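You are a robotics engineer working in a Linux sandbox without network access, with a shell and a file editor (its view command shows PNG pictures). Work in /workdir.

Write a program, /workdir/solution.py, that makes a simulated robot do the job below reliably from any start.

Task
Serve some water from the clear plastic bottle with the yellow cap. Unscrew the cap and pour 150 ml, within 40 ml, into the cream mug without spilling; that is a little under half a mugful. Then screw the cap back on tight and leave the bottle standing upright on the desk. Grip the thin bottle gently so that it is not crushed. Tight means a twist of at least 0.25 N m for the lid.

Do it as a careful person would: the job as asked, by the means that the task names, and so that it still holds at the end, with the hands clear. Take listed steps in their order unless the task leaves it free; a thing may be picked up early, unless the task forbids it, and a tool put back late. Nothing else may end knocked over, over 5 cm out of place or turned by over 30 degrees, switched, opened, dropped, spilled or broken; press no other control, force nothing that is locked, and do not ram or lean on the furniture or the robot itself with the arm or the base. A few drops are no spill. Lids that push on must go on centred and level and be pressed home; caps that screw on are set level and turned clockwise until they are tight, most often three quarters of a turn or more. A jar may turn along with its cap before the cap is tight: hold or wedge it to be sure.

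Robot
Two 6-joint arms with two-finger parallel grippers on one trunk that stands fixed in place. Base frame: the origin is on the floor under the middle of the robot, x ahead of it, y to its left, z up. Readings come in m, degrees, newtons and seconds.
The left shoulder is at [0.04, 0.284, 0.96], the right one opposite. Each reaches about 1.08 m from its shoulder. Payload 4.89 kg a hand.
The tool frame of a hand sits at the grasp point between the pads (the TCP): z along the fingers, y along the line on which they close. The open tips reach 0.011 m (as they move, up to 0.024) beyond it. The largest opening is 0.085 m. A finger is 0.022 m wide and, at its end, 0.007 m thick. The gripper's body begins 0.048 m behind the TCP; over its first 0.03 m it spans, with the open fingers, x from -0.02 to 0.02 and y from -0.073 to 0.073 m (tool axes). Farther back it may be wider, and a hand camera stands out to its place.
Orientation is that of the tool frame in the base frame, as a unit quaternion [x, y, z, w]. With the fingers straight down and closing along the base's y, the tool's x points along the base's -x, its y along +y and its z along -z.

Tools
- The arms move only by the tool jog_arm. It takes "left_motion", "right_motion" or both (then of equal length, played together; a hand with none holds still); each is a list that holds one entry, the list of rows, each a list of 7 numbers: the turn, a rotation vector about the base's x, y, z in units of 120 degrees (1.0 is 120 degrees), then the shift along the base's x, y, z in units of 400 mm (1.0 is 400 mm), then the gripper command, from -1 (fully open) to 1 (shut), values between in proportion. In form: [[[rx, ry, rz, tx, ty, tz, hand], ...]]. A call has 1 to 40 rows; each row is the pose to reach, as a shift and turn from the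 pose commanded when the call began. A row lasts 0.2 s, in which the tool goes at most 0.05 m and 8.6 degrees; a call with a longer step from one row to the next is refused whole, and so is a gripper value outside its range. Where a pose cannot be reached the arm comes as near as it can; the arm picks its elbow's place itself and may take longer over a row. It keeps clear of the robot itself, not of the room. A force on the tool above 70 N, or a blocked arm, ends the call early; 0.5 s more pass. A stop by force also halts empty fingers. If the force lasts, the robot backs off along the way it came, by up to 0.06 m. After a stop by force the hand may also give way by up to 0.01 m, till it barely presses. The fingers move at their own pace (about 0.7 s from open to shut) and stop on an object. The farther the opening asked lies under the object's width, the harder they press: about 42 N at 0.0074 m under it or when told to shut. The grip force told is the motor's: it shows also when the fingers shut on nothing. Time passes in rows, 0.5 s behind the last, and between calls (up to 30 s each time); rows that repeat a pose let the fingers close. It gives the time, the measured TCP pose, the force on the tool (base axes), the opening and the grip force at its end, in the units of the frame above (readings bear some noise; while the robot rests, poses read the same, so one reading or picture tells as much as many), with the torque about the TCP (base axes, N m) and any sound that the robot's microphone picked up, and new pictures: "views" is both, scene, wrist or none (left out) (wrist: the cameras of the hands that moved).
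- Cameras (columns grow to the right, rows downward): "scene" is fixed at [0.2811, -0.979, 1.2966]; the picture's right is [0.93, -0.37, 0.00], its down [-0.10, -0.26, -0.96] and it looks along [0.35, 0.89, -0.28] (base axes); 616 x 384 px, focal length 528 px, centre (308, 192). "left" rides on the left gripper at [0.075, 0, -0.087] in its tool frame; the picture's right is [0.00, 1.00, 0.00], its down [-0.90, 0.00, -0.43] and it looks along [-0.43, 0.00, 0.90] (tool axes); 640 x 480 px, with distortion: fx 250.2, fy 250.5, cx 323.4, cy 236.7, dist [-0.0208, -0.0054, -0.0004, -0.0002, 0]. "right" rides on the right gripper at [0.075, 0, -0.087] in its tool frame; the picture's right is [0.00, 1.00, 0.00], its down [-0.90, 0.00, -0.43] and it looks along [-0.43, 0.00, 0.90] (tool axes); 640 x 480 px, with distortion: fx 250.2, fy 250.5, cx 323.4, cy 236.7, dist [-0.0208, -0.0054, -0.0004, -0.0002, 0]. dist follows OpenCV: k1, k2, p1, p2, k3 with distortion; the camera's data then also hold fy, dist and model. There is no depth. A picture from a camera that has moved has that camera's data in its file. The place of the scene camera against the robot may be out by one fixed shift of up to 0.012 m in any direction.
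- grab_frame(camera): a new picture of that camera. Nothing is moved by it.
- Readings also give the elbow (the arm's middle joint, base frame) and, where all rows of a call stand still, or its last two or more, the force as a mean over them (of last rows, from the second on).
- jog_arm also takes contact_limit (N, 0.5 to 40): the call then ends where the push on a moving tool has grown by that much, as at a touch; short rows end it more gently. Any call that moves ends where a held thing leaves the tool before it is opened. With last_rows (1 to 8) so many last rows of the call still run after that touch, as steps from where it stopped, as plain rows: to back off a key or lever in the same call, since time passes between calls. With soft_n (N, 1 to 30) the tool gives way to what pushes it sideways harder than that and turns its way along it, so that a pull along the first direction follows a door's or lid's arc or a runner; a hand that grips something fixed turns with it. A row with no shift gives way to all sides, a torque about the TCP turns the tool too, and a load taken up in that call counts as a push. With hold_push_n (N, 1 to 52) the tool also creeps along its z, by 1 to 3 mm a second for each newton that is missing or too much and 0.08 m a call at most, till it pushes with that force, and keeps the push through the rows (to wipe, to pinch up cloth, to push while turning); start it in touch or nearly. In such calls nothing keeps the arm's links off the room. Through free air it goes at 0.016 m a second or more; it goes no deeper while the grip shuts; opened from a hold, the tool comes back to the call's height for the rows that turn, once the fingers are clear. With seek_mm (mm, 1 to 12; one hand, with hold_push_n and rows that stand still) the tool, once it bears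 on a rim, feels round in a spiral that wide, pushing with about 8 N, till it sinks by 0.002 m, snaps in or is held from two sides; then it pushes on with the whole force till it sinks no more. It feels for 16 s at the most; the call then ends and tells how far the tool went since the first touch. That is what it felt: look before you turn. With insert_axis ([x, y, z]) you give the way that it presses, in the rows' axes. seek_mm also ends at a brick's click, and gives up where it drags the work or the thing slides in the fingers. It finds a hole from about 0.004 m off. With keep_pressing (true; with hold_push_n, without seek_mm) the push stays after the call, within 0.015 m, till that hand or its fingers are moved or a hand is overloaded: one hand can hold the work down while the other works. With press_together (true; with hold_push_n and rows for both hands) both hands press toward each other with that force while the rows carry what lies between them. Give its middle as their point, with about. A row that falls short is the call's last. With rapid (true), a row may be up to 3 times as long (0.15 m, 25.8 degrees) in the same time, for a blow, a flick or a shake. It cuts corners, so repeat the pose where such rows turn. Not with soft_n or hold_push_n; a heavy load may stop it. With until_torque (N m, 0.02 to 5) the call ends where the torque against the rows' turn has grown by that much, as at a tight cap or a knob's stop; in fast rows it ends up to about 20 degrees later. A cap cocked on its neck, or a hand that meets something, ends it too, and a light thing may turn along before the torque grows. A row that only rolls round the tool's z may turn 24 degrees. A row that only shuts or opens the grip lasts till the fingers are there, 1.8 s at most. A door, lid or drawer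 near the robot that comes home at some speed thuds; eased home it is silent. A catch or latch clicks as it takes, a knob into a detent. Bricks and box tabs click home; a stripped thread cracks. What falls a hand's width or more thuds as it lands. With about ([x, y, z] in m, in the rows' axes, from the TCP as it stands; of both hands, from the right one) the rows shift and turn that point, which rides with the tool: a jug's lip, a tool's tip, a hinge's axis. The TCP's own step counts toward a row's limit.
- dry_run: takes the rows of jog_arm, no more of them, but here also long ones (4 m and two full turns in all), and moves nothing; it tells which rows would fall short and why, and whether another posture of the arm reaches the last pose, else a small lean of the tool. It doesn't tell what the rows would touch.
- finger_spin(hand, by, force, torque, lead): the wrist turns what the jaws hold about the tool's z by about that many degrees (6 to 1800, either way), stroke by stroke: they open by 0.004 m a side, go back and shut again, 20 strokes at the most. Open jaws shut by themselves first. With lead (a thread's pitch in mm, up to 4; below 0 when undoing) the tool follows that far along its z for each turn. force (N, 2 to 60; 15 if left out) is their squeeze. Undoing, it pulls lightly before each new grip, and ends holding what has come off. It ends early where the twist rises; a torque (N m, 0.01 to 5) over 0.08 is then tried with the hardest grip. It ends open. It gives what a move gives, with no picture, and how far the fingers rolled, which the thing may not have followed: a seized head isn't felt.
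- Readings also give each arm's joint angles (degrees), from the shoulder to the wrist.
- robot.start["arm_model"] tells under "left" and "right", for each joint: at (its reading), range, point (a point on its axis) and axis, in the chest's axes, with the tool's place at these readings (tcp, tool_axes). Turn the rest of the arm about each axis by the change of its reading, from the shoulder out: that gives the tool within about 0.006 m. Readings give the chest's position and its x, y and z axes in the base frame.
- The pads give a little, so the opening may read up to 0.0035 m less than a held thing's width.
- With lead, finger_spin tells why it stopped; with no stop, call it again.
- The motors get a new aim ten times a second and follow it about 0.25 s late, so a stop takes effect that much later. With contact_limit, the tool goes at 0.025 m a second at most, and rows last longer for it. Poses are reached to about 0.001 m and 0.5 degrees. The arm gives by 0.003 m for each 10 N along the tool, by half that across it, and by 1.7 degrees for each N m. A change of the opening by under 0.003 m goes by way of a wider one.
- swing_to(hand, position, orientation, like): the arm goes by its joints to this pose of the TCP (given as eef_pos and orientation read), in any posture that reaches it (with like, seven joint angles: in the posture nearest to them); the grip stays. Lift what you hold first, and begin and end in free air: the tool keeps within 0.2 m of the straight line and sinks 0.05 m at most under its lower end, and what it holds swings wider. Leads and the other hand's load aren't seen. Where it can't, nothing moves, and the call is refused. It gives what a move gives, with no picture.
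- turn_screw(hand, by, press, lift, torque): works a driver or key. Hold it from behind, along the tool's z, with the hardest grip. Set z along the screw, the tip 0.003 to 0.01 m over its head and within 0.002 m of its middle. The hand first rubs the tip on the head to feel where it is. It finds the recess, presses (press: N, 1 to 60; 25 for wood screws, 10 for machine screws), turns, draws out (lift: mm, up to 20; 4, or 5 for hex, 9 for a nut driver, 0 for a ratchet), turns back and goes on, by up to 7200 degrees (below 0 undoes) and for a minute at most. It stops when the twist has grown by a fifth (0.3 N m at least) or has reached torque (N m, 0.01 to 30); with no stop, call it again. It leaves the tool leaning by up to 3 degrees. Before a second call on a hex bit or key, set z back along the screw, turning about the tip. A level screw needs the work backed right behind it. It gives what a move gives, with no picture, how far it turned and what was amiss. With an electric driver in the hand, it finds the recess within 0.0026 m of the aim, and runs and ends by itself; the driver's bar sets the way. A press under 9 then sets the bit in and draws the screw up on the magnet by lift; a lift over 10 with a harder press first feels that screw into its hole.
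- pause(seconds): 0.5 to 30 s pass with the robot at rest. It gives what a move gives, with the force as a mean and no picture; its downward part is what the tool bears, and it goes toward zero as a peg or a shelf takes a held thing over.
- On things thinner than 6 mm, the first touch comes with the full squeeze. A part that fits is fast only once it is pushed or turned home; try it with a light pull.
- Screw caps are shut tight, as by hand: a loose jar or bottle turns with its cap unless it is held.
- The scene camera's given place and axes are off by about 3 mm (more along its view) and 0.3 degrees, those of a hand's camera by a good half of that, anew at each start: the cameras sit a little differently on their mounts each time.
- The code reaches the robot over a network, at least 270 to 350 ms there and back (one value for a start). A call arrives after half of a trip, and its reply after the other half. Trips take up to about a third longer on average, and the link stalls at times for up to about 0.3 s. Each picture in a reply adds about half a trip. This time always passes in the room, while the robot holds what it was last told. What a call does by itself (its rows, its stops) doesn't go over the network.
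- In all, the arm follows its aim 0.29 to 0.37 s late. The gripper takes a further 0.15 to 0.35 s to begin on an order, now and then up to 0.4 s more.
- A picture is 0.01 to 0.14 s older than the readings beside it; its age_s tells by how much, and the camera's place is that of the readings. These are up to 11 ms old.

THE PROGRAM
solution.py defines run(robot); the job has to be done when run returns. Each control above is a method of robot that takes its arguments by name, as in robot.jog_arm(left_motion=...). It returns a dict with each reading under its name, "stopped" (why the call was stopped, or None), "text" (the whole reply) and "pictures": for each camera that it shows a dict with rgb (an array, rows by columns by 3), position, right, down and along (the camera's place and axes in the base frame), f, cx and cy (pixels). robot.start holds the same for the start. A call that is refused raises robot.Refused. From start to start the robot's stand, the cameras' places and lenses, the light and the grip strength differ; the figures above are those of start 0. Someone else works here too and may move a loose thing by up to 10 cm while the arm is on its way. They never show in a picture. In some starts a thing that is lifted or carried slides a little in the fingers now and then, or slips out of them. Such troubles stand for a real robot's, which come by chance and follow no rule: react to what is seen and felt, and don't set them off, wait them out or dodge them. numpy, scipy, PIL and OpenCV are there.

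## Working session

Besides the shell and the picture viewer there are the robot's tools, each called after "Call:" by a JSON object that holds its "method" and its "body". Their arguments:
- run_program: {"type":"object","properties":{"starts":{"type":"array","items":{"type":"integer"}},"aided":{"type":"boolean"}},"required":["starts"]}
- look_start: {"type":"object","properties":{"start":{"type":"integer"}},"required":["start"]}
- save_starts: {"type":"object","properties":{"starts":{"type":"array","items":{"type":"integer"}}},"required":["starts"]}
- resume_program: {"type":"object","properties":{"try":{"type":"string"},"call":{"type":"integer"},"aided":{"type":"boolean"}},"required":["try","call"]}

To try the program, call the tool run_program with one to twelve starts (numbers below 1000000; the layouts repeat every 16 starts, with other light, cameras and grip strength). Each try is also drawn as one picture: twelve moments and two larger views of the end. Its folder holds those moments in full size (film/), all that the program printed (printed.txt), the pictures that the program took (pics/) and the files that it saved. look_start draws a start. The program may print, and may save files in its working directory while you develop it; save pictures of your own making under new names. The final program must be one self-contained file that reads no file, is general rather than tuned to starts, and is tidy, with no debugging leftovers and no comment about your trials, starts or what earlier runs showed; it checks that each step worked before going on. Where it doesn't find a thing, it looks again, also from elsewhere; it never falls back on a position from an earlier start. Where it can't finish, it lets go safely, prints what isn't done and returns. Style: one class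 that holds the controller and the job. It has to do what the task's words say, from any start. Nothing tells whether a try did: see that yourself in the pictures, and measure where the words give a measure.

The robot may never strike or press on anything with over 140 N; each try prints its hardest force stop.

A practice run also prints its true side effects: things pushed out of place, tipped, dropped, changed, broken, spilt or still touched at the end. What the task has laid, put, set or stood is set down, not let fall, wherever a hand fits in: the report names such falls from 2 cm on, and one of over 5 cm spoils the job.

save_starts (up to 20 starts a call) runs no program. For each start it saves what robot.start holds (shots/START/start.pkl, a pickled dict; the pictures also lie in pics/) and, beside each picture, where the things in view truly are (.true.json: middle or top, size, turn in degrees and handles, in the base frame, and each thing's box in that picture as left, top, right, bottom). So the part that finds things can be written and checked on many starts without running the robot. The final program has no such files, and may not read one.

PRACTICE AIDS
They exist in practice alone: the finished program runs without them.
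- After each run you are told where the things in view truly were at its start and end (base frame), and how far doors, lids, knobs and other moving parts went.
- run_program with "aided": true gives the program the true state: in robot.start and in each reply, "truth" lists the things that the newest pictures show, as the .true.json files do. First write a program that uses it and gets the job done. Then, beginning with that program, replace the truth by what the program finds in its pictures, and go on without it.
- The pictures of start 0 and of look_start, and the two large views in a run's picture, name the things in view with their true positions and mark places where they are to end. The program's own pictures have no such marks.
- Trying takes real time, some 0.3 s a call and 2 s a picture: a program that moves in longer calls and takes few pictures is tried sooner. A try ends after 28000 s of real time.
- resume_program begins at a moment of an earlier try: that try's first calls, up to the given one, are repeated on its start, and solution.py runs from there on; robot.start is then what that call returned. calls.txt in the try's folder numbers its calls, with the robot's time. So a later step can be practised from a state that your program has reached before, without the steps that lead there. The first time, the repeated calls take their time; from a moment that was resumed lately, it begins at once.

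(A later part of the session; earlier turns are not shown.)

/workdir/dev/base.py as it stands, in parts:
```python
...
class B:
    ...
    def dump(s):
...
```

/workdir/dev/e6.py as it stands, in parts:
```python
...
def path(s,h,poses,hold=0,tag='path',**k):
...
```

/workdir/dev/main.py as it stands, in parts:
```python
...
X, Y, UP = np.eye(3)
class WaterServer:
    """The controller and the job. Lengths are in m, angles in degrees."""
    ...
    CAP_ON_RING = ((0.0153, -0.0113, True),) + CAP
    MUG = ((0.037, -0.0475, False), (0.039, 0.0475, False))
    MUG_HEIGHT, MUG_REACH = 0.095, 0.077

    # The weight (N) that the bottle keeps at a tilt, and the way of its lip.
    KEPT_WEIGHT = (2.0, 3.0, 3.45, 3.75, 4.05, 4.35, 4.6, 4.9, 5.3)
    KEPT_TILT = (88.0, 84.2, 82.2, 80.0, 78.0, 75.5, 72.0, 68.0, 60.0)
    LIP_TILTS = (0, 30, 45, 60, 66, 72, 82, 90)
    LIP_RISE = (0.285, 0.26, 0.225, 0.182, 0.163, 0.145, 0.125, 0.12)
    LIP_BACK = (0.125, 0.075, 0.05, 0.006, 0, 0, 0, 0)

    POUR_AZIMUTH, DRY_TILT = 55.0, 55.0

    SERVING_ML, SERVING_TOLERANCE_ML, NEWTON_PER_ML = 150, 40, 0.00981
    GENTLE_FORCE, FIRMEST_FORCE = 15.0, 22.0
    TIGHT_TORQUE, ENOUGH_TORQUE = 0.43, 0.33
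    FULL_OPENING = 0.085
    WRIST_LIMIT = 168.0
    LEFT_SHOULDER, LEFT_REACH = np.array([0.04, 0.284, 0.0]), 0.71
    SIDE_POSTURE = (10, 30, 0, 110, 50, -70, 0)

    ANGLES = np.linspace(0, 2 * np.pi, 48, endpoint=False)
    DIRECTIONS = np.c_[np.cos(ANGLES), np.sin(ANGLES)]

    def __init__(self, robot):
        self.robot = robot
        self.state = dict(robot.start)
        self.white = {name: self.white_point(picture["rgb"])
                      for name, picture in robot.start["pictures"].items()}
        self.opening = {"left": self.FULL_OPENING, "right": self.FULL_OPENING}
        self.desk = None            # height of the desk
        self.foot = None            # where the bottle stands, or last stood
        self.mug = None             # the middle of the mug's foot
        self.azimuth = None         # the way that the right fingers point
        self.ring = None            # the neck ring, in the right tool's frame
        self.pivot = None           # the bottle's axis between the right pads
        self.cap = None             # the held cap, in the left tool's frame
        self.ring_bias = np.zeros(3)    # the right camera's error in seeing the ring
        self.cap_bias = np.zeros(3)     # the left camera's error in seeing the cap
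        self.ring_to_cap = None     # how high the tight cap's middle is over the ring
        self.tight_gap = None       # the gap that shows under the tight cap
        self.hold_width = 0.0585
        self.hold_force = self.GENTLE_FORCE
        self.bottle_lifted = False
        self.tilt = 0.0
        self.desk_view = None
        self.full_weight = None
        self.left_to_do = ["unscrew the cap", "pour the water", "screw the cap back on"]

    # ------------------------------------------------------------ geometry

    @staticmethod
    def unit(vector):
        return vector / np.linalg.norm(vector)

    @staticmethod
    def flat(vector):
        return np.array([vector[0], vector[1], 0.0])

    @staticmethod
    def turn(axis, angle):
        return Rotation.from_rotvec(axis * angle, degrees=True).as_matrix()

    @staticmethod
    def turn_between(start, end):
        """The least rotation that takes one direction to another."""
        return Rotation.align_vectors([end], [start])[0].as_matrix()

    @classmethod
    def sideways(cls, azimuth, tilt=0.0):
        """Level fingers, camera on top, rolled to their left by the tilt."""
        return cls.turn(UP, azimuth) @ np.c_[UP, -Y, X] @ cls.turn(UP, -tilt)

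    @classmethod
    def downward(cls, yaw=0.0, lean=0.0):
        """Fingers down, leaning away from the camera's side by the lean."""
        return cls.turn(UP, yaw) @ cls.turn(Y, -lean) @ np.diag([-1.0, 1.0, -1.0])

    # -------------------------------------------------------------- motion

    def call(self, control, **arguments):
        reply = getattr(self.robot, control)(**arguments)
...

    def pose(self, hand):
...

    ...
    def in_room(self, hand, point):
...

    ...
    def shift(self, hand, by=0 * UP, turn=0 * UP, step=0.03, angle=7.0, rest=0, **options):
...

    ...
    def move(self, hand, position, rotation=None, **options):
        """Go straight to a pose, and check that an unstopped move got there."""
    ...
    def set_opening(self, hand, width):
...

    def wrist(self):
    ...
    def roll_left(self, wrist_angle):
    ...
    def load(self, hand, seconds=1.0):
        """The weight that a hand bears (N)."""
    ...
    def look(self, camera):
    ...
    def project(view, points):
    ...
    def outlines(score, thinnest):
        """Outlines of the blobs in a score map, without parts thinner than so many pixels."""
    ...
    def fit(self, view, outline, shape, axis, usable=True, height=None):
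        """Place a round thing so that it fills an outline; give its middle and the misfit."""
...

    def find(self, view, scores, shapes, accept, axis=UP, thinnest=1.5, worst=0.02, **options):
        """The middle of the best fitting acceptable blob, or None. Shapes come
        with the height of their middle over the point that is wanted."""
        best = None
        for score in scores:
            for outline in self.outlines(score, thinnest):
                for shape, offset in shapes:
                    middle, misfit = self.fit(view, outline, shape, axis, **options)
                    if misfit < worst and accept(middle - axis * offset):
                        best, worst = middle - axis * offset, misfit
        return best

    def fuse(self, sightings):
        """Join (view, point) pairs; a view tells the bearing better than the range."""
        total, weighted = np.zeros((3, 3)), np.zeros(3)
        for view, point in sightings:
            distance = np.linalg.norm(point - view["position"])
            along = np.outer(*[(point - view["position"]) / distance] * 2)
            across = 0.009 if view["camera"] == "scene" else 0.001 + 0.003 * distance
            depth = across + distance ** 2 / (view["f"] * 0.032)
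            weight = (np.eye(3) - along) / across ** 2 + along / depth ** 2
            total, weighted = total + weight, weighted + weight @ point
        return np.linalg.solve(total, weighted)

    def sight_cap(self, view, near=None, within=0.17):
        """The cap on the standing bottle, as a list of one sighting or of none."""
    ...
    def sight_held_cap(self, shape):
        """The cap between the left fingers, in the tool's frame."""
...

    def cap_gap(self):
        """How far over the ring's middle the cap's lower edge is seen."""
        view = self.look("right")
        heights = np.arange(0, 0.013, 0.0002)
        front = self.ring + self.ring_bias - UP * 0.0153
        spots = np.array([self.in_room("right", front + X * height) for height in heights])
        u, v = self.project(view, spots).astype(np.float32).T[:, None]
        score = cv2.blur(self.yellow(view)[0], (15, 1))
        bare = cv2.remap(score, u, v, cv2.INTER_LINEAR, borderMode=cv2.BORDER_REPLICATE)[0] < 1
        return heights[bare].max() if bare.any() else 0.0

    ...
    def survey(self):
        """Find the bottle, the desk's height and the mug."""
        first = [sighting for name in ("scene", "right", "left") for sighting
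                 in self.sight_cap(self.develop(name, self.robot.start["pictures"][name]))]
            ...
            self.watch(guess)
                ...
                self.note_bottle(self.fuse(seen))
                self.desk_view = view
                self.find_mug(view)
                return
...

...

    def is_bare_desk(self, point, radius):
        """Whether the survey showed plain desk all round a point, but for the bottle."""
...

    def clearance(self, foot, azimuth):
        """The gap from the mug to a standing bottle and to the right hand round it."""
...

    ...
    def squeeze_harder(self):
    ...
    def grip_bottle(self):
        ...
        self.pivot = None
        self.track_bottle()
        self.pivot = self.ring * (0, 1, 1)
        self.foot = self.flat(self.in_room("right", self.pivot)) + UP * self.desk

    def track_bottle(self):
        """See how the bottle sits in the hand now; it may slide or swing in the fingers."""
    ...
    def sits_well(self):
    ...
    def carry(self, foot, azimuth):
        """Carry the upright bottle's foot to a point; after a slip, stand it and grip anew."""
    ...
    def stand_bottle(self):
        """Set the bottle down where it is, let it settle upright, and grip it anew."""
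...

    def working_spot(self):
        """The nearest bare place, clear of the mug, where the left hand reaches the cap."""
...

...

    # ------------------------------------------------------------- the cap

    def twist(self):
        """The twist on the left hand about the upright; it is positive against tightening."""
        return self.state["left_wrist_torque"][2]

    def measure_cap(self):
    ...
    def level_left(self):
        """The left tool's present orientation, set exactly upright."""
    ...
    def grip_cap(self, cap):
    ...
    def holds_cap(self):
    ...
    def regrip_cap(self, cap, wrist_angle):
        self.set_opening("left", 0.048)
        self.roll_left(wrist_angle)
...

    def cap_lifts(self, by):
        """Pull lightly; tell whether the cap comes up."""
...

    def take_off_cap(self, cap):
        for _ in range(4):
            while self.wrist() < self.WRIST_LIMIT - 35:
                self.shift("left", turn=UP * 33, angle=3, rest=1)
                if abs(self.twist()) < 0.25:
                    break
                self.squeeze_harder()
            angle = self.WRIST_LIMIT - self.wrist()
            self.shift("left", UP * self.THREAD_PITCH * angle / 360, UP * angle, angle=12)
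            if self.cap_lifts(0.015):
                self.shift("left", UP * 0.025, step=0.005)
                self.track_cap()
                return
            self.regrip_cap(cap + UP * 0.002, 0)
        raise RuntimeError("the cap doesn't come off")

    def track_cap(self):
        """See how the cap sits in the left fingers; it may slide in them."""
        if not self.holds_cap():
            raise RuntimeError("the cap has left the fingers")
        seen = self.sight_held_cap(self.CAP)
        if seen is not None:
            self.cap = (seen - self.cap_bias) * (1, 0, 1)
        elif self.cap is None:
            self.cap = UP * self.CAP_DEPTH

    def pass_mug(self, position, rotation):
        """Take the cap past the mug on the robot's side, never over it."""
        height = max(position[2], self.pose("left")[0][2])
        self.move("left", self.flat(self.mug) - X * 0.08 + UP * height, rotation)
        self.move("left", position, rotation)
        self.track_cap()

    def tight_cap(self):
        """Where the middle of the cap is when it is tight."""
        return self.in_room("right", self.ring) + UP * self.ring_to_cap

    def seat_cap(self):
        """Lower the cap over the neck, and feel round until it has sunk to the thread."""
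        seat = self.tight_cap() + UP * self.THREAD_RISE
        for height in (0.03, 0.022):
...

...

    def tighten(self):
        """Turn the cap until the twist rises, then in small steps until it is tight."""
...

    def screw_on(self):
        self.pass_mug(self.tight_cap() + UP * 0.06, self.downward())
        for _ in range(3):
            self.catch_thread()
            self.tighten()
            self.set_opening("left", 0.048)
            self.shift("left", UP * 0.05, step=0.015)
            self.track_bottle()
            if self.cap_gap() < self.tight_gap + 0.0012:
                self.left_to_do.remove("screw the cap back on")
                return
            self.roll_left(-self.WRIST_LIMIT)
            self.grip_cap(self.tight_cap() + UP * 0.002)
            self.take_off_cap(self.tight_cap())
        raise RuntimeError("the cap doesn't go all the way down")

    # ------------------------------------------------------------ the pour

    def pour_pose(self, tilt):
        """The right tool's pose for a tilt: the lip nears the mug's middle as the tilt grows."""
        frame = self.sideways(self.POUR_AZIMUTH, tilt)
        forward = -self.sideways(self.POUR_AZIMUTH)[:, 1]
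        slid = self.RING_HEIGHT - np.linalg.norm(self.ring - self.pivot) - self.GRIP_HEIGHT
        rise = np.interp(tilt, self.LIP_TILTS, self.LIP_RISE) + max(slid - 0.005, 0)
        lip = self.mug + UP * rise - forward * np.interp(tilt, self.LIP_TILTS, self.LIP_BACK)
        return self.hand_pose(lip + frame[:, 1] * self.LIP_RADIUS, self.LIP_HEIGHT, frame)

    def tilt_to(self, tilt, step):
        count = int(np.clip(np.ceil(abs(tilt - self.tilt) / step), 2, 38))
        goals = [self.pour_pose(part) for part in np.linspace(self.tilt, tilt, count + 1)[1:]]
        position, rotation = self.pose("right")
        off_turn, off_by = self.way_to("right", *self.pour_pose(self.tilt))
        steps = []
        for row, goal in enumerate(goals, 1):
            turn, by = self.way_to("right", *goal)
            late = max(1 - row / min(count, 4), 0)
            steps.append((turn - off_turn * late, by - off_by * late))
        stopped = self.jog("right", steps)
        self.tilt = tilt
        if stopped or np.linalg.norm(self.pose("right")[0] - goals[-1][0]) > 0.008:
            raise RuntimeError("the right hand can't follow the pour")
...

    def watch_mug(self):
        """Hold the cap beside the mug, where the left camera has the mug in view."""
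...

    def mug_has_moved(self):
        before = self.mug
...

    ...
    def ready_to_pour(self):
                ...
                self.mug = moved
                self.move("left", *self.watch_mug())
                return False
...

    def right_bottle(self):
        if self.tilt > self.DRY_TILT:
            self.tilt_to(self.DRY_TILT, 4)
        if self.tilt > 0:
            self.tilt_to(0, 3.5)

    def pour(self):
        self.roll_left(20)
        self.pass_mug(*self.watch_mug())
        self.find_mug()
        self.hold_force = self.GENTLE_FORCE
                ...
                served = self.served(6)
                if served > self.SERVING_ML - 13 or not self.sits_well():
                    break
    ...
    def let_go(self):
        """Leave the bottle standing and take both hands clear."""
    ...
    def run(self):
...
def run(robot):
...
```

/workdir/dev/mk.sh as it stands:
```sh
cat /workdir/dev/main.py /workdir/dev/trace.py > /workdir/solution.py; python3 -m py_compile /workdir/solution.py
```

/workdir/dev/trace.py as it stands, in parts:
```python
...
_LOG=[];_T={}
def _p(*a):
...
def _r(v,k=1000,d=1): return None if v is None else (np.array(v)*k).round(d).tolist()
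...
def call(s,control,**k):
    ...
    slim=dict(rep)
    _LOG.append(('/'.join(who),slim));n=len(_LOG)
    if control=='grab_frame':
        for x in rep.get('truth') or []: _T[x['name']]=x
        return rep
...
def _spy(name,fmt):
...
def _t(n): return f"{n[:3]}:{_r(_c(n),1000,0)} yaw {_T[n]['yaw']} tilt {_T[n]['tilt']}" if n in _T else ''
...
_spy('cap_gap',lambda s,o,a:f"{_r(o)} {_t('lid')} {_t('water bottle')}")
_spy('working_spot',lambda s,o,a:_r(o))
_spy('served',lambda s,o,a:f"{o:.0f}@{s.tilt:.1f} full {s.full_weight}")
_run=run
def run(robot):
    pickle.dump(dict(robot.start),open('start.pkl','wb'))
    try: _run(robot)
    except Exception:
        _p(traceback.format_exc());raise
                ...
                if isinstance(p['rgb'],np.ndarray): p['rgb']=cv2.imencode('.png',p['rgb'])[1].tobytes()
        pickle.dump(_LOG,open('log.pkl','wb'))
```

```bash
cd /workdir; cp dev/main.py dev/main_v2.py; python3 - <<'EOF'
p='/workdir/dev/main.py';s=open(p).read()
def rep(a,b,n=1):
    global s
    assert s.count(a)==n,(a,s.count(a))
    s=s.replace(a,b)
def between(a,b,new):
    global s
    i=s.index(a);j=s.index(b,i);s=s[:i]+new+s[j:]

# constants
rep("LIP_RISE = (0.285,","LIP_RISE = (0.245,")
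rep("LIP_BACK = (0.125,","LIP_BACK = (0.13,")
rep("    POUR_AZIMUTH, DRY_TILT = 55.0, 55.0\n","    POUR_AZIMUTH, DRY_TILT, ML_PER_DEGREE = 55.0, 55.0, 26.0\n")
rep("TIGHT_TORQUE, ENOUGH_TORQUE = 0.43, 0.33","TIGHT_TORQUE, ENOUGH_TORQUE = 0.39, 0.33")
rep("    FULL_OPENING = 0.085\n","    FULL_OPENING, CAP_OPENING, FINGERTIP = 0.085, 0.048, 0.021\n")
rep("    LEFT_SHOULDER, LEFT_REACH = np.array([0.04, 0.284, 0.0]), 0.71\n","    LEFT_BASE, LEFT_REACH = np.array([0.04, 0.417, 0.0]), 0.78\n")
s=s.replace('self.set_opening("left", 0.048)','self.set_opening("left", self.CAP_OPENING)')

# sampling helpers
rep('''    @staticmethod
    def yellow(view):''','''    def sample(self, view, image, points):
        """The values of a map of the picture at points of the room."""
        u, v = self.project(view, np.array(points)).astype(np.float32).T[:, None]
        return cv2.remap(image, u, v, cv2.INTER_LINEAR, borderMode=cv2.BORDER_REPLICATE)[0]

    @staticmethod
    def yellow(view):''')
rep('''    @classmethod
    def sideways(''','''    @classmethod
    def circles(cls, middle, *radii):
        return middle + np.vstack([np.c_[cls.DIRECTIONS * radius, np.zeros(48)] for radius in radii])

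    @classmethod
    def sideways(''')
between('''        spots = np.array([self.in_room("right", front''','''        return heights[bare]''','''        spots = [self.in_room("right", front + X * height) for height in heights]
        bare = self.sample(view, cv2.blur(self.yellow(view)[0], (15, 1)), spots) < 1
''')
between("    def is_bare_desk(","    def clearance(",'''    def bare_spot(self, view, near, fits):
        """The nearest fitting place round which a picture shows plain desk, or just the bottle."""
        grid = np.arange(-0.3, 0.301, 0.01)
        for offset in sorted(((x, y, 0.0) for x in grid for y in grid), key=np.linalg.norm):
            if fits(near + offset):
                spots = self.circles(near + offset, 0.02, 0.045, 0.07)
                level, warmth = (self.sample(view, view[key], spots) for key in ("level", "warmth"))
                bottle = np.linalg.norm(spots - view.get("bottle", self.foot), axis=1) < 0.06
                if np.mean((level > 0.65) & (np.abs(warmth) < 0.1) | bottle) > 0.85:
                    return near + offset
        raise RuntimeError("there is no fitting free place on the desk")

''')
rep("                self.desk_view = view\n","                self.desk_view = dict(view, bottle=self.foot)\n")

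# find with scores
between("    def find(self, view","    def fuse(",'''    def matches(self, view, scores, shapes, accept, axis=UP, thinnest=1.5, worst=0.02, **options):
        """The misfit and the place of each acceptable blob. Shapes come with the
        height of their middle over the point that is wanted."""
        for score in scores:
            for outline in self.outlines(score, thinnest):
                for shape, offset in shapes:
                    middle, misfit = self.fit(view, outline, shape, axis, **options)
                    if misfit < worst and accept(middle - axis * offset):
                        yield misfit, middle - axis * offset

    def find(self, *arguments, **options):
        """The place of the best match, or None."""
        found = self.matches(*arguments, **options)
        return min(found, key=lambda match: match[0], default=(None, None))[1]

''')
rep('''    def cap_gap(self):''','''    def sight_fallen_cap(self, view):
        """A cap on the desk: its middle and, if it is on its edge, the bearing of its axis."""
        def accept(point):
            return (0 < point[2] - self.desk < 0.02
                    and np.linalg.norm(self.flat(point) - self.LEFT_BASE) < self.LEFT_REACH + 0.15)

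        scores, found = self.yellow(view), []
        for bearing in (None, *range(0, 180, 15)):
            axis, height = (UP, 0.0063) if bearing is None else (self.turn(UP, bearing) @ X, 0.0154)
            found += [(misfit, point, bearing) for misfit, point in self.matches(
                view, scores, ((self.CAP, 0),), accept, axis, height=self.desk + height)]
        return min(found, key=lambda match: match[0], default=(None,) * 3)[1:]

    def shows_top(self, view, cap):
        """Whether a level cap's upper face is plain yellow, with no dark or clear hollow."""
        face = cap + UP * 0.0063
        rim, wall = (self.sample(view, view["level"], self.circles(face, radius))
                     for radius in (0.0138, 0.011))
        warmth = self.sample(view, view["warmth"], self.circles(face, 0.005))
        return np.median(warmth) > 0.22 and np.percentile(wall, 35) > 0.8 * np.median(rim)

    def cap_gap(self):''')

# bottle
rep('''            self.track_bottle()
            if not self.sits_well() or (stopped''','''            self.track_bottle()
            if lifting:
                self.pivot[1] = self.ring[1]    # hanging free, it lies flat between the pads
            if not self.sits_well() or (stopped''')
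between("    def working_spot(","    # ------------------------------------------------------------- the cap",'''    def stand_where(self, fits):
        """Stand the bottle on the nearest fitting free place that is clear of the mug."""
        start = self.foot
        least = min(self.clearance(start, self.azimuth), 0.02) - 0.002
        spot = self.bare_spot(self.desk_view, start, lambda spot: (
            fits(spot) and self.clearance(spot, self.azimuth) > 0.03
            and self.clearance((start + spot) / 2, self.azimuth) > least))
        for part in np.linspace(0, 1, int(np.linalg.norm(spot - start) / 0.07) + 2)[1:]:
            self.carry(start + (spot - start) * part + UP * self.CARRY_HEIGHT, self.azimuth)
        self.stand_bottle()

    def stand_within_reach(self):
        """See that the bottle stands clear of the mug, where the left hand can work its cap."""
        def distance(spot):
            return np.linalg.norm(self.flat(spot) - self.LEFT_BASE)

        if distance(self.foot) > self.LEFT_REACH + 0.02 or self.clearance(self.foot, self.azimuth) < 0.01:
            self.stand_where(lambda spot: distance(spot) < self.LEFT_REACH)

''')

# cap
rep('''        """The twist on the left hand about the upright; it is positive against tightening."""
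        return self.state["left_wrist_torque"][2]
''','''        """The twist between the hands about the upright; it is positive against tightening."""
        return (self.state["left_wrist_torque"][2] - self.state["right_wrist_torque"][2]) / 2
''')
between("    def take_off_cap(","    def tight_cap(",'''    def take_off_cap(self, cap):
        for _ in range(4):
            while self.wrist() < self.WRIST_LIMIT - 35:
                self.shift("left", turn=UP * 33, angle=3, rest=1)
                if abs(self.twist()) < 0.25:
                    break
                self.squeeze_harder()
            angle = self.WRIST_LIMIT - self.wrist()
            self.shift("left", UP * self.THREAD_PITCH * angle / 360, UP * angle, angle=12)
            if self.cap_lifts(0.015):
                self.shift("left", UP * 0.025, step=0.005)
                return
            self.regrip_cap(cap + UP * 0.002, 0)
        raise RuntimeError("the cap doesn't come off")

    def track_cap(self):
        """See how the cap sits in the left fingers, as it may slide; False if it is gone."""
        seen = self.sight_held_cap(self.CAP) if self.holds_cap() else None
        if seen is not None:
            self.cap = (seen - self.cap_bias) * (1, 0, 1)
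        return self.holds_cap()

    def parking(self):
        """The place beside the mug where the left hand waits and has the mug in view."""
        return self.mug + (-0.02, 0.17, 0.28)

    def pass_mug(self, position):
        """Take the left hand to a place, past the mug on the robot's side and never over it."""
        now = self.pose("left")[0]
        height = max(position[2], now[2], self.desk + 0.27)
        if height > now[2] + 0.03:
            self.move("left", self.flat(now) + UP * height)
        if abs(self.wrist()) > 90:
            self.roll_left(20)
        if (now[1] - self.mug[1]) * (position[1] - self.mug[1]) < 0:
            self.move("left", self.flat(self.mug) - X * 0.08 + UP * height, self.downward())
        self.move("left", position, self.downward())

    def park_cap(self):
        """Take the cap out of the bottle's way; if it has fallen or falls, fetch it."""
        for _ in range(5):
            if not self.holds_cap():
                self.fetch_cap()
            self.pass_mug(self.parking())
            if self.holds_cap():
                return
        raise RuntimeError("the cap keeps slipping out of the fingers")

''')
between("    def seat_cap(","    def tighten(",'''    def cap_rise(self):
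        """How far the held cap is over its seat on the start of the thread."""
        return self.in_room("left", self.cap)[2] - self.tight_cap()[2] - self.THREAD_RISE

    def seat_cap(self):
        """Lower the cap over the neck, and feel round until it has sunk to the thread."""
        seat = self.tight_cap() + UP * self.THREAD_RISE
        self.roll_left(self.WRIST_LIMIT)
        for height in (0.03, 0.022):
            if not self.track_cap():
                return False
            rotation = self.level_left()
            self.move("left", seat + UP * height - rotation @ self.cap, rotation, step=0.005)
        self.shift("left", -UP * 0.028, step=0.002, contact_limit=4)
        for width in (4, 5, 7):
            if self.cap_rise() < 0.0035 or not self.holds_cap():
                break
            self.shift("left", rest=3, hold_push_n=8, seek_mm=width)
        return self.holds_cap()

    def catch_thread(self, regrip):
        """Start the cap on its thread; a light pull shows whether it has caught."""
        if regrip and self.cap_rise() < 0.009:
            self.regrip_cap(self.tight_cap() + UP * self.THREAD_RISE, self.WRIST_LIMIT)
            self.cap = UP * self.CAP_DEPTH
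            self.shift("left", rest=3, hold_push_n=8, seek_mm=4)
        self.shift("left", turn=-UP * 120, angle=8, hold_push_n=5, until_torque=0.15)
        if self.cap_lifts(0.01):
            self.shift("left", UP * 0.025, step=0.005)
            return False
        return self.holds_cap()

''')
between("    def screw_on(","    # ------------------------------------------------------------ the pour",'''    def screw_on(self):
        for attempt in range(8):
            if not self.holds_cap():
                self.park_cap()
            self.stand_within_reach()
            self.pass_mug(self.tight_cap() + UP * 0.06)
            if not (self.seat_cap() and self.catch_thread(regrip=attempt > 0)):
                continue
            self.tighten()
            self.set_opening("left", self.CAP_OPENING)
            self.shift("left", UP * 0.05, step=0.015)
            self.track_bottle()
            if self.cap_gap() < self.tight_gap + 0.0012:
                self.left_to_do.remove("screw the cap back on")
                return
            self.roll_left(-self.WRIST_LIMIT)
            self.grip_cap(self.tight_cap() + UP * 0.002)
            self.take_off_cap(self.tight_cap())
        raise RuntimeError("the cap doesn't go on its thread all the way")

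    # -------------------------------------------------------- a fallen cap

    def find_fallen_cap(self):
        """Look from several places; give the cap's middle and, if on its edge, its bearing."""
        here = self.pose("left")[0]
        places = [self.flat(here) + UP * (self.desk + 0.28), self.parking()]
        places += [self.foot + aside for aside in ((0, 0.03, 0.3), (-0.1, -0.06, 0.3), (0.07, 0.1, 0.3))]
        for place in places + [self.parking() + Y * 0.2]:
            self.pass_mug(place)
            view = self.look("left")
            cap, bearing = self.sight_fallen_cap(view)
            if cap is not None:
                return cap, bearing
            if np.linalg.norm(self.flat(place - self.foot)) < 0.04:
                for _, cap in self.sight_cap(view, self.tight_cap() + UP * 0.006, within=0.012):
                    if self.shows_top(view, cap):
                        return cap, None
        raise RuntimeError("the cap has fallen and is nowhere to be seen")

    def make_room(self, cap):
        """Move the bottle away if it or the right arm is in the way to a cap on the desk."""
        def gap(foot):
            _, across, ahead = self.sideways(self.azimuth).T @ (cap - foot)
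            return np.hypot(min(across, 0), max(ahead, 0))

        if gap(self.foot) < 0.15:
            self.pass_mug(self.parking())
            self.stand_where(lambda foot: gap(foot) > 0.17)

    def yaw_to_take(self, cap, bearing):
        """The left hand's yaw that keeps it off the mug and, for a cap on edge, spans its rim."""
        def merit(yaw):
            parts = cap + np.array([(0.08, 0, 0), (0, 0.045, 0), (0, -0.045, 0)]) @ self.downward(yaw).T
            gap = np.linalg.norm((parts - self.mug)[:, :2], axis=1).min()
            return min(gap, 0.11), -abs(yaw - self.TURNING_YAW)

        yaws = range(-150, 141, 10) if bearing is None else (bearing, bearing - 180)
        return max((yaw for yaw in yaws if -165 <= yaw <= 150), key=merit)

    def touch_desk(self, point, yaw, lean):
        """Lower the left fingertips' lowest corner over a point until something bears."""
        rotation = self.downward(yaw, lean)
        position = self.flat(point) + UP * self.desk - rotation @ (0.011 * np.sign(lean), 0, self.FINGERTIP)
        self.move("left", position + UP * 0.07, rotation)
        if not self.move("left", position + UP * 0.02, step=0.005, contact_limit=3):
            self.shift("left", -UP * 0.03, step=0.002, contact_limit=3)

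    def lay_cap(self, spot, lean=0):
        self.pass_mug(spot + UP * 0.27)
        self.touch_desk(spot, self.TURNING_YAW, lean)
        self.set_opening("left", 0.06)
        self.shift("left", UP * 0.1, step=0.015)

    def turning_spot(self):
        """A free place beside the mug where the left hand has room to lean."""
        self.pass_mug(self.parking())
        return self.bare_spot(self.look("left"), self.mug + (-0.03, 0.26, 0),
                              lambda spot: spot[1] > self.mug[1] + 0.22)

    def fetch_cap(self):
        """Take up the fallen cap. One that isn't top up is turned over in quarter turns."""
        spot = None
        for _ in range(12):
            self.set_opening("left", self.CAP_OPENING)
            cap, bearing = self.find_fallen_cap()
            if cap[2] > self.desk + 0.1:
                self.grip_cap(self.flat(cap) + UP * min(cap[2], self.tight_cap()[2] + 0.016))
                if not self.cap_lifts(0.015):
                    continue
                self.shift("left", UP * 0.025, step=0.005)
                return
            self.make_room(cap)
            self.pass_mug(self.flat(cap) + UP * (self.desk + 0.27))
            self.move("left", cap + UP * 0.1, self.downward(self.yaw_to_take(cap, bearing)))
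            view = self.look("left")
            cap, bearing = self.sight_fallen_cap(view)
            if cap is None:
                continue
            top_up = bearing is None and self.shows_top(view, cap)
            to_edge = (bearing is None and not top_up
                       and spot is not None and np.linalg.norm(cap - spot) < 0.04)
            cap = cap - self.pose("left")[1] @ (self.cap_bias * (1, 1, 0))
            self.touch_desk(cap, self.yaw_to_take(cap, bearing), 32 if to_edge else 0)
            self.shift("left", UP * 0.003)
            self.set_opening("left", 0.0)
            self.shift("left", UP * 0.05, step=0.005)
            if not self.holds_cap():
                continue
            if top_up:
                return
            spot = self.turning_spot() if spot is None else spot
            self.lay_cap(spot, -58 if to_edge or bearing is not None else 0)
        raise RuntimeError("the fallen cap can't be taken up")

''')
rep("    WRIST_LIMIT = 168.0\n","    WRIST_LIMIT, TURNING_YAW = 168.0, 90\n")
rep("        self.cap = None             # the held cap, in the left tool's frame\n","        self.cap = UP * self.CAP_DEPTH  # the held cap, in the left tool's frame\n")

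# pour
between("    def watch_mug(","    def mug_has_moved(","")
rep('self.move("left", *self.watch_mug())','self.move("left", self.parking())')
rep('''        self.roll_left(20)
        self.pass_mug(*self.watch_mug())
''','''        self.park_cap()
''')
between("                if served > self.SERVING_ML - 13","            self.tilt_to(self.DRY_TILT, 4)\n            served",'''                if served > self.SERVING_ML - 15 or not self.sits_well():
                    break
                more = (self.SERVING_ML - served) / self.ML_PER_DEGREE
                self.tilt_to(min(self.tilt + min(more, 2), 90), 1.0)
''')
open(p,'w').write(s)
EOF
python3 -c "
import sys;sys.path.insert(0,'dev');import main"; awk 'length>100' dev/main.py | wc -l; sed -n '/    def let_go/,$p' dev/main.py
```

```text
7
    def let_go(self):
        """Leave the bottle standing and take both hands clear."""
        if self.bottle_lifted:
            self.right_bottle()
            self.stand_bottle()
        if self.opening["right"] < self.FULL_OPENING:
            self.set_opening("right", self.FULL_OPENING)
            self.shift("right", -self.pose("right")[1][:, 2] * 0.12, step=0.02)
        self.shift("left", UP * 0.04)

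    def run(self):
        try:
            self.survey()
            self.take_bottle()
            self.stand_within_reach()
            self.unscrew()
            self.pour()
            self.screw_on()
        except (RuntimeError, self.robot.Refused) as trouble:
            print(f"Stopping: {trouble}.")
        try:
            self.let_go()
        except (RuntimeError, self.robot.Refused) as trouble:
            print(f"Couldn't let go cleanly: {trouble}.")
        print("Not done: " + ", ".join(self.left_to_do) + "." if self.left_to_do else "Done.")


def run(robot):
    WaterServer(robot).run()
```

```bash
cd /workdir; python3 - <<'EOF'
p='/workdir/dev/main.py';s=open(p).read()
def rep(a,b,n=1):
    global s
    assert s.count(a)==n,(a,s.count(a))
    s=s.replace(a,b)
def between(a,b,new):
    global s
    i=s.index(a);j=s.index(b,i);s=s[:i]+new+s[j:]
rep('''        self.pass_mug(spot + UP * 0.27)
        self.touch_desk''','''        if np.linalg.norm(self.flat(self.pose("left")[0] - spot)) > 0.06:
            self.pass_mug(spot + UP * 0.27)
        self.touch_desk''')
rep('''                self.grip_cap(self.flat(cap) + UP * min(cap[2], self.tight_cap()[2] + 0.016))
''','''                rise = np.clip(cap[2] - self.tight_cap()[2], self.THREAD_RISE, 0.016)
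                self.grip_cap(self.flat(cap) + UP * (self.tight_cap()[2] + rise))
''')
rep('''        spot = None
        for _ in range(12):''','''        spot, self.cap = None, UP * self.CAP_DEPTH
        for _ in range(12):''')
between("    def let_go(","    def run(self)",'''    def let_go(self):
        """Leave the bottle standing, a loose cap lying on the desk, and both hands clear."""
        if self.bottle_lifted:
            self.right_bottle()
            self.stand_bottle()
        if self.holds_cap() and np.linalg.norm(self.in_room("left", self.cap) - self.tight_cap()) > 0.014:
            self.lay_cap(self.turning_spot())
        if self.opening["left"] == 0:
            self.set_opening("left", self.CAP_OPENING)
        self.shift("left", UP * 0.05, step=0.015)
        if self.azimuth is not None:
            self.set_opening("right", self.FULL_OPENING)
            self.shift("right", -self.pose("right")[1][:, 2] * 0.12, step=0.02)
            cap = self.foot + UP * self.CAP_HEIGHT
            if any(self.sight_cap(self.look(camera), cap, within=0.025) for camera in ("right", "left")):
                self.left_to_do.remove("leave the bottle standing")

''')
rep('''["unscrew the cap", "pour the water", "screw the cap back on"]''','''["unscrew the cap", "pour the water", "screw the cap back on",
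                           "leave the bottle standing"]''')
open(p,'w').write(s)

p='/workdir/dev/trace.py';s=open(p).read()
rep("_spy('working_spot',lambda s,o,a:_r(o))","""_spy('bare_spot',lambda s,o,a:_r(o))
_spy('sight_fallen_cap',lambda s,o,a:f"{_r(o[0])} {o[1]} {_t('lid')}")
_spy('shows_top',lambda s,o,a:f"{o} {_t('lid')}")
_SNAP={};_TEST=dict(drop=None)
exec(TESTCFG)
_jog=WaterServer.jog
def jog(s,hand,steps,**o):
    chain='/'.join(f.name for f in traceback.extract_stack()[:-1] if f.name in vars(WaterServer))
    d=_TEST['drop']
    if d and hand=='left' and s.opening['left']==0 and d[0] in chain and 'fetch' not in chain and 'cap_lifts' not in chain and len(steps)>2 and (np.linalg.norm(steps[-1][1])>d[2]):
        _TEST['drop']=None;k=min(d[1],len(steps)-1)
        steps=list(steps)+[steps[-1]]*max(0,k+5-len(steps))
        rows=[np.r_[t/120,b/0.4,(1-2*0.035/0.085) if k<=i else 1].tolist() for i,(t,b) in enumerate(steps)]
        _p('DROP',d,chain,len(steps))
        s.call('jog_arm',left_motion=[rows]);s.call('jog_arm',left_motion=[[[0]*6+[1]]*4]);return 'dropped'
    return _jog(s,hand,steps,**o)
WaterServer.jog=jog""")
rep("    _LOG.append(('/'.join(who),slim));n=len(_LOG)\n","    _LOG.append(('/'.join(who),slim));n=len(_LOG)\n    _SNAP[n]=pickle.dumps({a:b for a,b in vars(s).items() if a not in ('robot','state','desk_view')});_SNAP['view']=s.desk_view\n")
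rep("        pickle.dump(_LOG,open('log.pkl','wb'))","        pickle.dump(_LOG,open('log.pkl','wb'));pickle.dump(_SNAP,open('snap.pkl','wb'))")
rep("    try: _run(robot)\n","    try: (_TEST.get('resume') or _run)(robot)\n")
s+='''
def restored(robot,blob):
    import base64,zlib
    w=WaterServer.__new__(WaterServer);w.robot=robot;w.state=dict(robot.start)
    a,view=pickle.loads(zlib.decompress(base64.b64decode(blob)));vars(w).update(pickle.loads(a));w.desk_view=view
    w.call('pause',seconds=0.5)
    return w
'''
open(p,'w').write(s)
EOF
cat > dev/mk.sh <<'EOF'
# usage: mk.sh [python config] ; with RUN and CALL set, the config may use restored(robot,BLOB)
python3 - "$1" <<'PY'
import sys,os,glob,pickle,base64,zlib,numpy as np
cfg=sys.argv[1];blob=''
if os.environ.get('RUN'):
    S=pickle.load(open(f"/workdir/runs/{os.environ['RUN']}/snap.pkl",'rb'));v=S['view']
    v={k:(x.round(2) if k in('level','warmth') else x) for k,x in v.items() if k not in('rgb','redness')}
    blob=base64.b64encode(zlib.compress(pickle.dumps((S[int(os.environ['CALL'])],v)))).decode()
open('/workdir/solution.py','w').write(open('/workdir/dev/main.py').read()+f"\nTESTCFG={cfg!r}\nBLOB={blob!r}\n"+open('/workdir/dev/trace.py').read())
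PY
python3 -m py_compile /workdir/solution.py
EOF
cat > dev/drop.cfg <<'EOF'
import os,random
_n=int(''.join(c for c in os.getcwd().split('start')[-1] if c.isdigit()) or random.randrange(1000)) if 'start' in os.getcwd() else random.randrange(1000)
_V=[('take_off_cap',2,0.02),('park_cap/pass_mug/move',0,0.1),('park_cap/pass_mug/move',1,0.1),('park_cap/pass_mug/move',4,0.1),('screw_on/pass_mug/move',2,0.1),('seat_cap/roll_left',3,-1)]
_TEST['drop']=_V[_n%6];_p(os.getcwd(),_n,_TEST['drop'])
EOF
bash dev/mk.sh "$(cat dev/drop.cfg)"
```

```text
(no output)
```

Call:
{"method": "run_program", "body": {"starts": [24,25,26,27], "aided": true}}

```text
start 24: the program ran to its end; ended at 500 s after 171 calls; force stops 0; side effects: none; picture: runs/026_start24/film.png
truly, at the start (base frame, m): water bottle middle [0.8, -0.05, 0.856], turned 0.0 degrees; mug middle [0.74, 0.162, 0.797], turned -90.0 degrees; lid middle [0.8, -0.05, 0.96], turned 0.0 degrees
truly, at the end (base frame, m): water bottle middle [0.703, 0.006, 0.856], turned -10.0 degrees; mug middle [0.74, 0.162, 0.797], turned -90.0 degrees; lid middle [0.703, 0.006, 0.96], turned -134.0 degrees; tape end middle [0.927, -0.171, 0.756], slid to 0.0 (shut 0.0, open 0.09); tape dispenser middle [0.962, -0.013, 0.776], turned -90.0 degrees; empty tape core middle [0.972, -0.017, 0.787], turned 100.0 degrees; tape spindle middle [0.972, -0.013, 0.787], turned 90.0 degrees; clear tape roll middle [0.951, -0.172, 0.756], turned -90.0 degrees
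truly, parts that move: tape end slides from 0 (shut) to 90 (open) mm: 0 at the start, 0 to 0 on the way, 0 at the end; cable flap turns from 0 (shut) to 100 (open) degrees: 27 at the start, 27 to 27 on the way, 27 at the end; front right aerial turns from 0 (shut) to -75 (open) degrees: -16.2 at the start, -16.2 to -16.2 on the way, -16.2 at the end; router power button slides from 0 (shut) to 2 (open) mm: -0 at the start, -0 to -0 on the way, -0 at the end; right aerial turns from 0 (shut) to -75 (open) degrees: -5.1 at the start, -5.1 to -5.1 on the way, -5.1 at the end; rear right aerial turns from 0 (shut) to 75 (open) degrees: 8.5 at the start, 8.5 to 8.5 on the way, 8.5 at the end
Poured 157 ml.
Done.

start 25: the program ran to its end; ended at 460 s after 211 calls; force stops 0; side effects: none; picture: runs/026_start25/film.png
truly, at the start (base frame, m): water bottle middle [0.8, 0.05, 0.856], turned 0.0 degrees; mug middle [0.74, 0.262, 0.797], turned -90.0 degrees; lid middle [0.8, 0.05, 0.96], turned 0.0 degrees
truly, at the end (base frame, m): water bottle middle [0.738, 0.082, 0.856], turned -10.0 degrees; mug middle [0.74, 0.262, 0.797], turned -90.0 degrees; lid middle [0.738, 0.082, 0.96], turned -128.0 degrees; tape end middle [0.927, -0.071, 0.756], slid to 0.0 (shut 0.0, open 0.09); clear tape roll middle [0.951, -0.072, 0.756], turned -90.0 degrees; tape dispenser middle [0.962, 0.087, 0.776], turned -90.0 degrees; empty tape core middle [0.972, 0.083, 0.787], turned 100.0 degrees; tape spindle middle [0.972, 0.087, 0.787], turned 90.0 degrees
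truly, parts that move: tape end slides from 0 (shut) to 90 (open) mm: 0 at the start, 0 to 0 on the way, 0 at the end; cable flap turns from 0 (shut) to 100 (open) degrees: 27 at the start, 27 to 27 on the way, 27 at the end; front right aerial turns from 0 (shut) to -75 (open) degrees: -16.2 at the start, -16.2 to -16.2 on the way, -16.2 at the end; right aerial turns from 0 (shut) to -75 (open) degrees: -5.1 at the start, -5.1 to -5.1 on the way, -5.1 at the end; front left aerial turns from 0 (shut) to 75 (open) degrees: 63.7 at the start, 63.7 to 63.7 on the way, 63.7 at the end; pairing button slides from 0 (shut) to 2 (open) mm: -0 at the start, -0 to -0 on the way, -0 at the end; rear right aerial turns from 0 (shut) to 75 (open) degrees: 8.5 at the start, 8.5 to 8.5 on the way, 8.5 at the end
Poured 164 ml.
Done.

start 26: the program ran to its end; ended at 507 s after 248 calls; force stops 0; side effects: mug tipped; mug was pushed out of place; picture: runs/026_start26/film.png
truly, at the start (base frame, m): water bottle middle [0.8, 0.0, 0.856], turned 0.0 degrees; mug middle [0.74, 0.212, 0.797], turned -90.0 degrees; lid middle [0.8, 0.0, 0.96], turned 0.0 degrees
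truly, at the end (base frame, m): water bottle middle [0.728, -0.044, 0.856], turned 2.0 degrees; mug middle [0.748, 0.148, 0.781], turned -162.0 degrees; lid middle [0.681, 0.103, 0.756], turned -171.0 degrees; tape dispenser middle [0.962, 0.037, 0.776], turned -90.0 degrees; tape spindle middle [0.972, 0.037, 0.787], turned 90.0 degrees; empty tape core middle [0.972, 0.033, 0.787], turned 100.0 degrees; tape end middle [0.927, -0.121, 0.756], slid to 0.0 (shut 0.0, open 0.09); clear tape roll middle [0.951, -0.122, 0.756], turned -90.0 degrees
truly, parts that move: tape end slides from 0 (shut) to 90 (open) mm: 0 at the start, 0 to 0 on the way, 0 at the end; cable flap turns from 0 (shut) to 100 (open) degrees: 27 at the start, 27 to 27 on the way, 27 at the end; front right aerial turns from 0 (shut) to -75 (open) degrees: -16.2 at the start, -16.2 to -16.2 on the way, -16.2 at the end; right aerial turns from 0 (shut) to -75 (open) degrees: -5.1 at the start, -5.1 to -5.1 on the way, -5.1 at the end
Stopping: the fallen cap can't be taken up.
Not done: pour the water, screw the cap back on, leave the bottle standing.

start 27: the program ran to its end; ended at 353 s after 162 calls; force stops 0; side effects: none; picture: runs/026_start27/film.png
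truly, at the start (base frame, m): water bottle middle [0.8, -0.05, 0.856], turned 0.0 degrees; mug middle [0.74, 0.162, 0.797], turned -90.0 degrees; lid middle [0.8, -0.05, 0.96], turned 0.0 degrees
truly, at the end (base frame, m): water bottle middle [0.702, -0.021, 0.856], turned 0.0 degrees; mug middle [0.74, 0.162, 0.797], turned -90.0 degrees; lid middle [0.702, -0.021, 0.96], turned 45.0 degrees; clear tape roll middle [0.951, -0.172, 0.756], turned -90.0 degrees; tape dispenser middle [0.962, -0.013, 0.776], turned -90.0 degrees; empty tape core middle [0.972, -0.017, 0.787], turned 100.0 degrees; tape spindle middle [0.972, -0.013, 0.787], turned 90.0 degrees
truly, parts that move: tape end slides from 0 (shut) to 90 (open) mm: 0 at the start, 0 to 0 on the way, 0 at the end; cable flap turns from 0 (shut) to 100 (open) degrees: 27 at the start, 27 to 27 on the way, 27 at the end; front right aerial turns from 0 (shut) to -75 (open) degrees: -16.2 at the start, -16.2 to -16.2 on the way, -16.2 at the end; right aerial turns from 0 (shut) to -75 (open) degrees: -5.1 at the start, -5.1 to -5.1 on the way, -5.1 at the end; rear right aerial turns from 0 (shut) to 75 (open) degrees: 8.5 at the start, 8.5 to 8.5 on the way, 8.5 at the end
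Poured 154 ml.
Done.
```

```bash
cd /workdir; ls runs | tail -20; cat dev/mk.sh; cat dev/drop.cfg; wc -l dev/main.py
```

```text
019_start12
019_start13
019_start14
019_start15
019_start19
019_start20
019_start21
019_start22
019_start8
019_start9
020_start6
021_start6
022_start13
023_start6
024_start6
025_start6
026_start24
026_start25
026_start26
026_start27
# usage: mk.sh [python config] ; with RUN and CALL set, the config may use restored(robot,BLOB)
python3 - "$1" <<'PY'
import sys,os,glob,pickle,base64,zlib,numpy as np
cfg=sys.argv[1];blob=''
if os.environ.get('RUN'):
    S=pickle.load(open(f"/workdir/runs/{os.environ['RUN']}/snap.pkl",'rb'));v=S['view']
    v={k:(x.round(2) if k in('level','warmth') else x) for k,x in v.items() if k not in('rgb','redness')}
    blob=base64.b64encode(zlib.compress(pickle.dumps((S[int(os.environ['CALL'])],v)))).decode()
open('/workdir/solution.py','w').write(open('/workdir/dev/main.py').read()+f"\nTESTCFG={cfg!r}\nBLOB={blob!r}\n"+open('/workdir/dev/trace.py').read())
PY
python3 -m py_compile /workdir/solution.py
import os,random
_n=int(''.join(c for c in os.getcwd().split('start')[-1] if c.isdigit()) or random.randrange(1000)) if 'start' in os.getcwd() else random.randrange(1000)
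_V=[('take_off_cap',2,0.02),('park_cap/pass_mug/move',0,0.1),('park_cap/pass_mug/move',1,0.1),('park_cap/pass_mug/move',4,0.1),('screw_on/pass_mug/move',2,0.1),('seat_cap/roll_left',3,-1)]
_TEST['drop']=_V[_n%6];_p(os.getcwd(),_n,_TEST['drop'])
1056 dev/main.py
```

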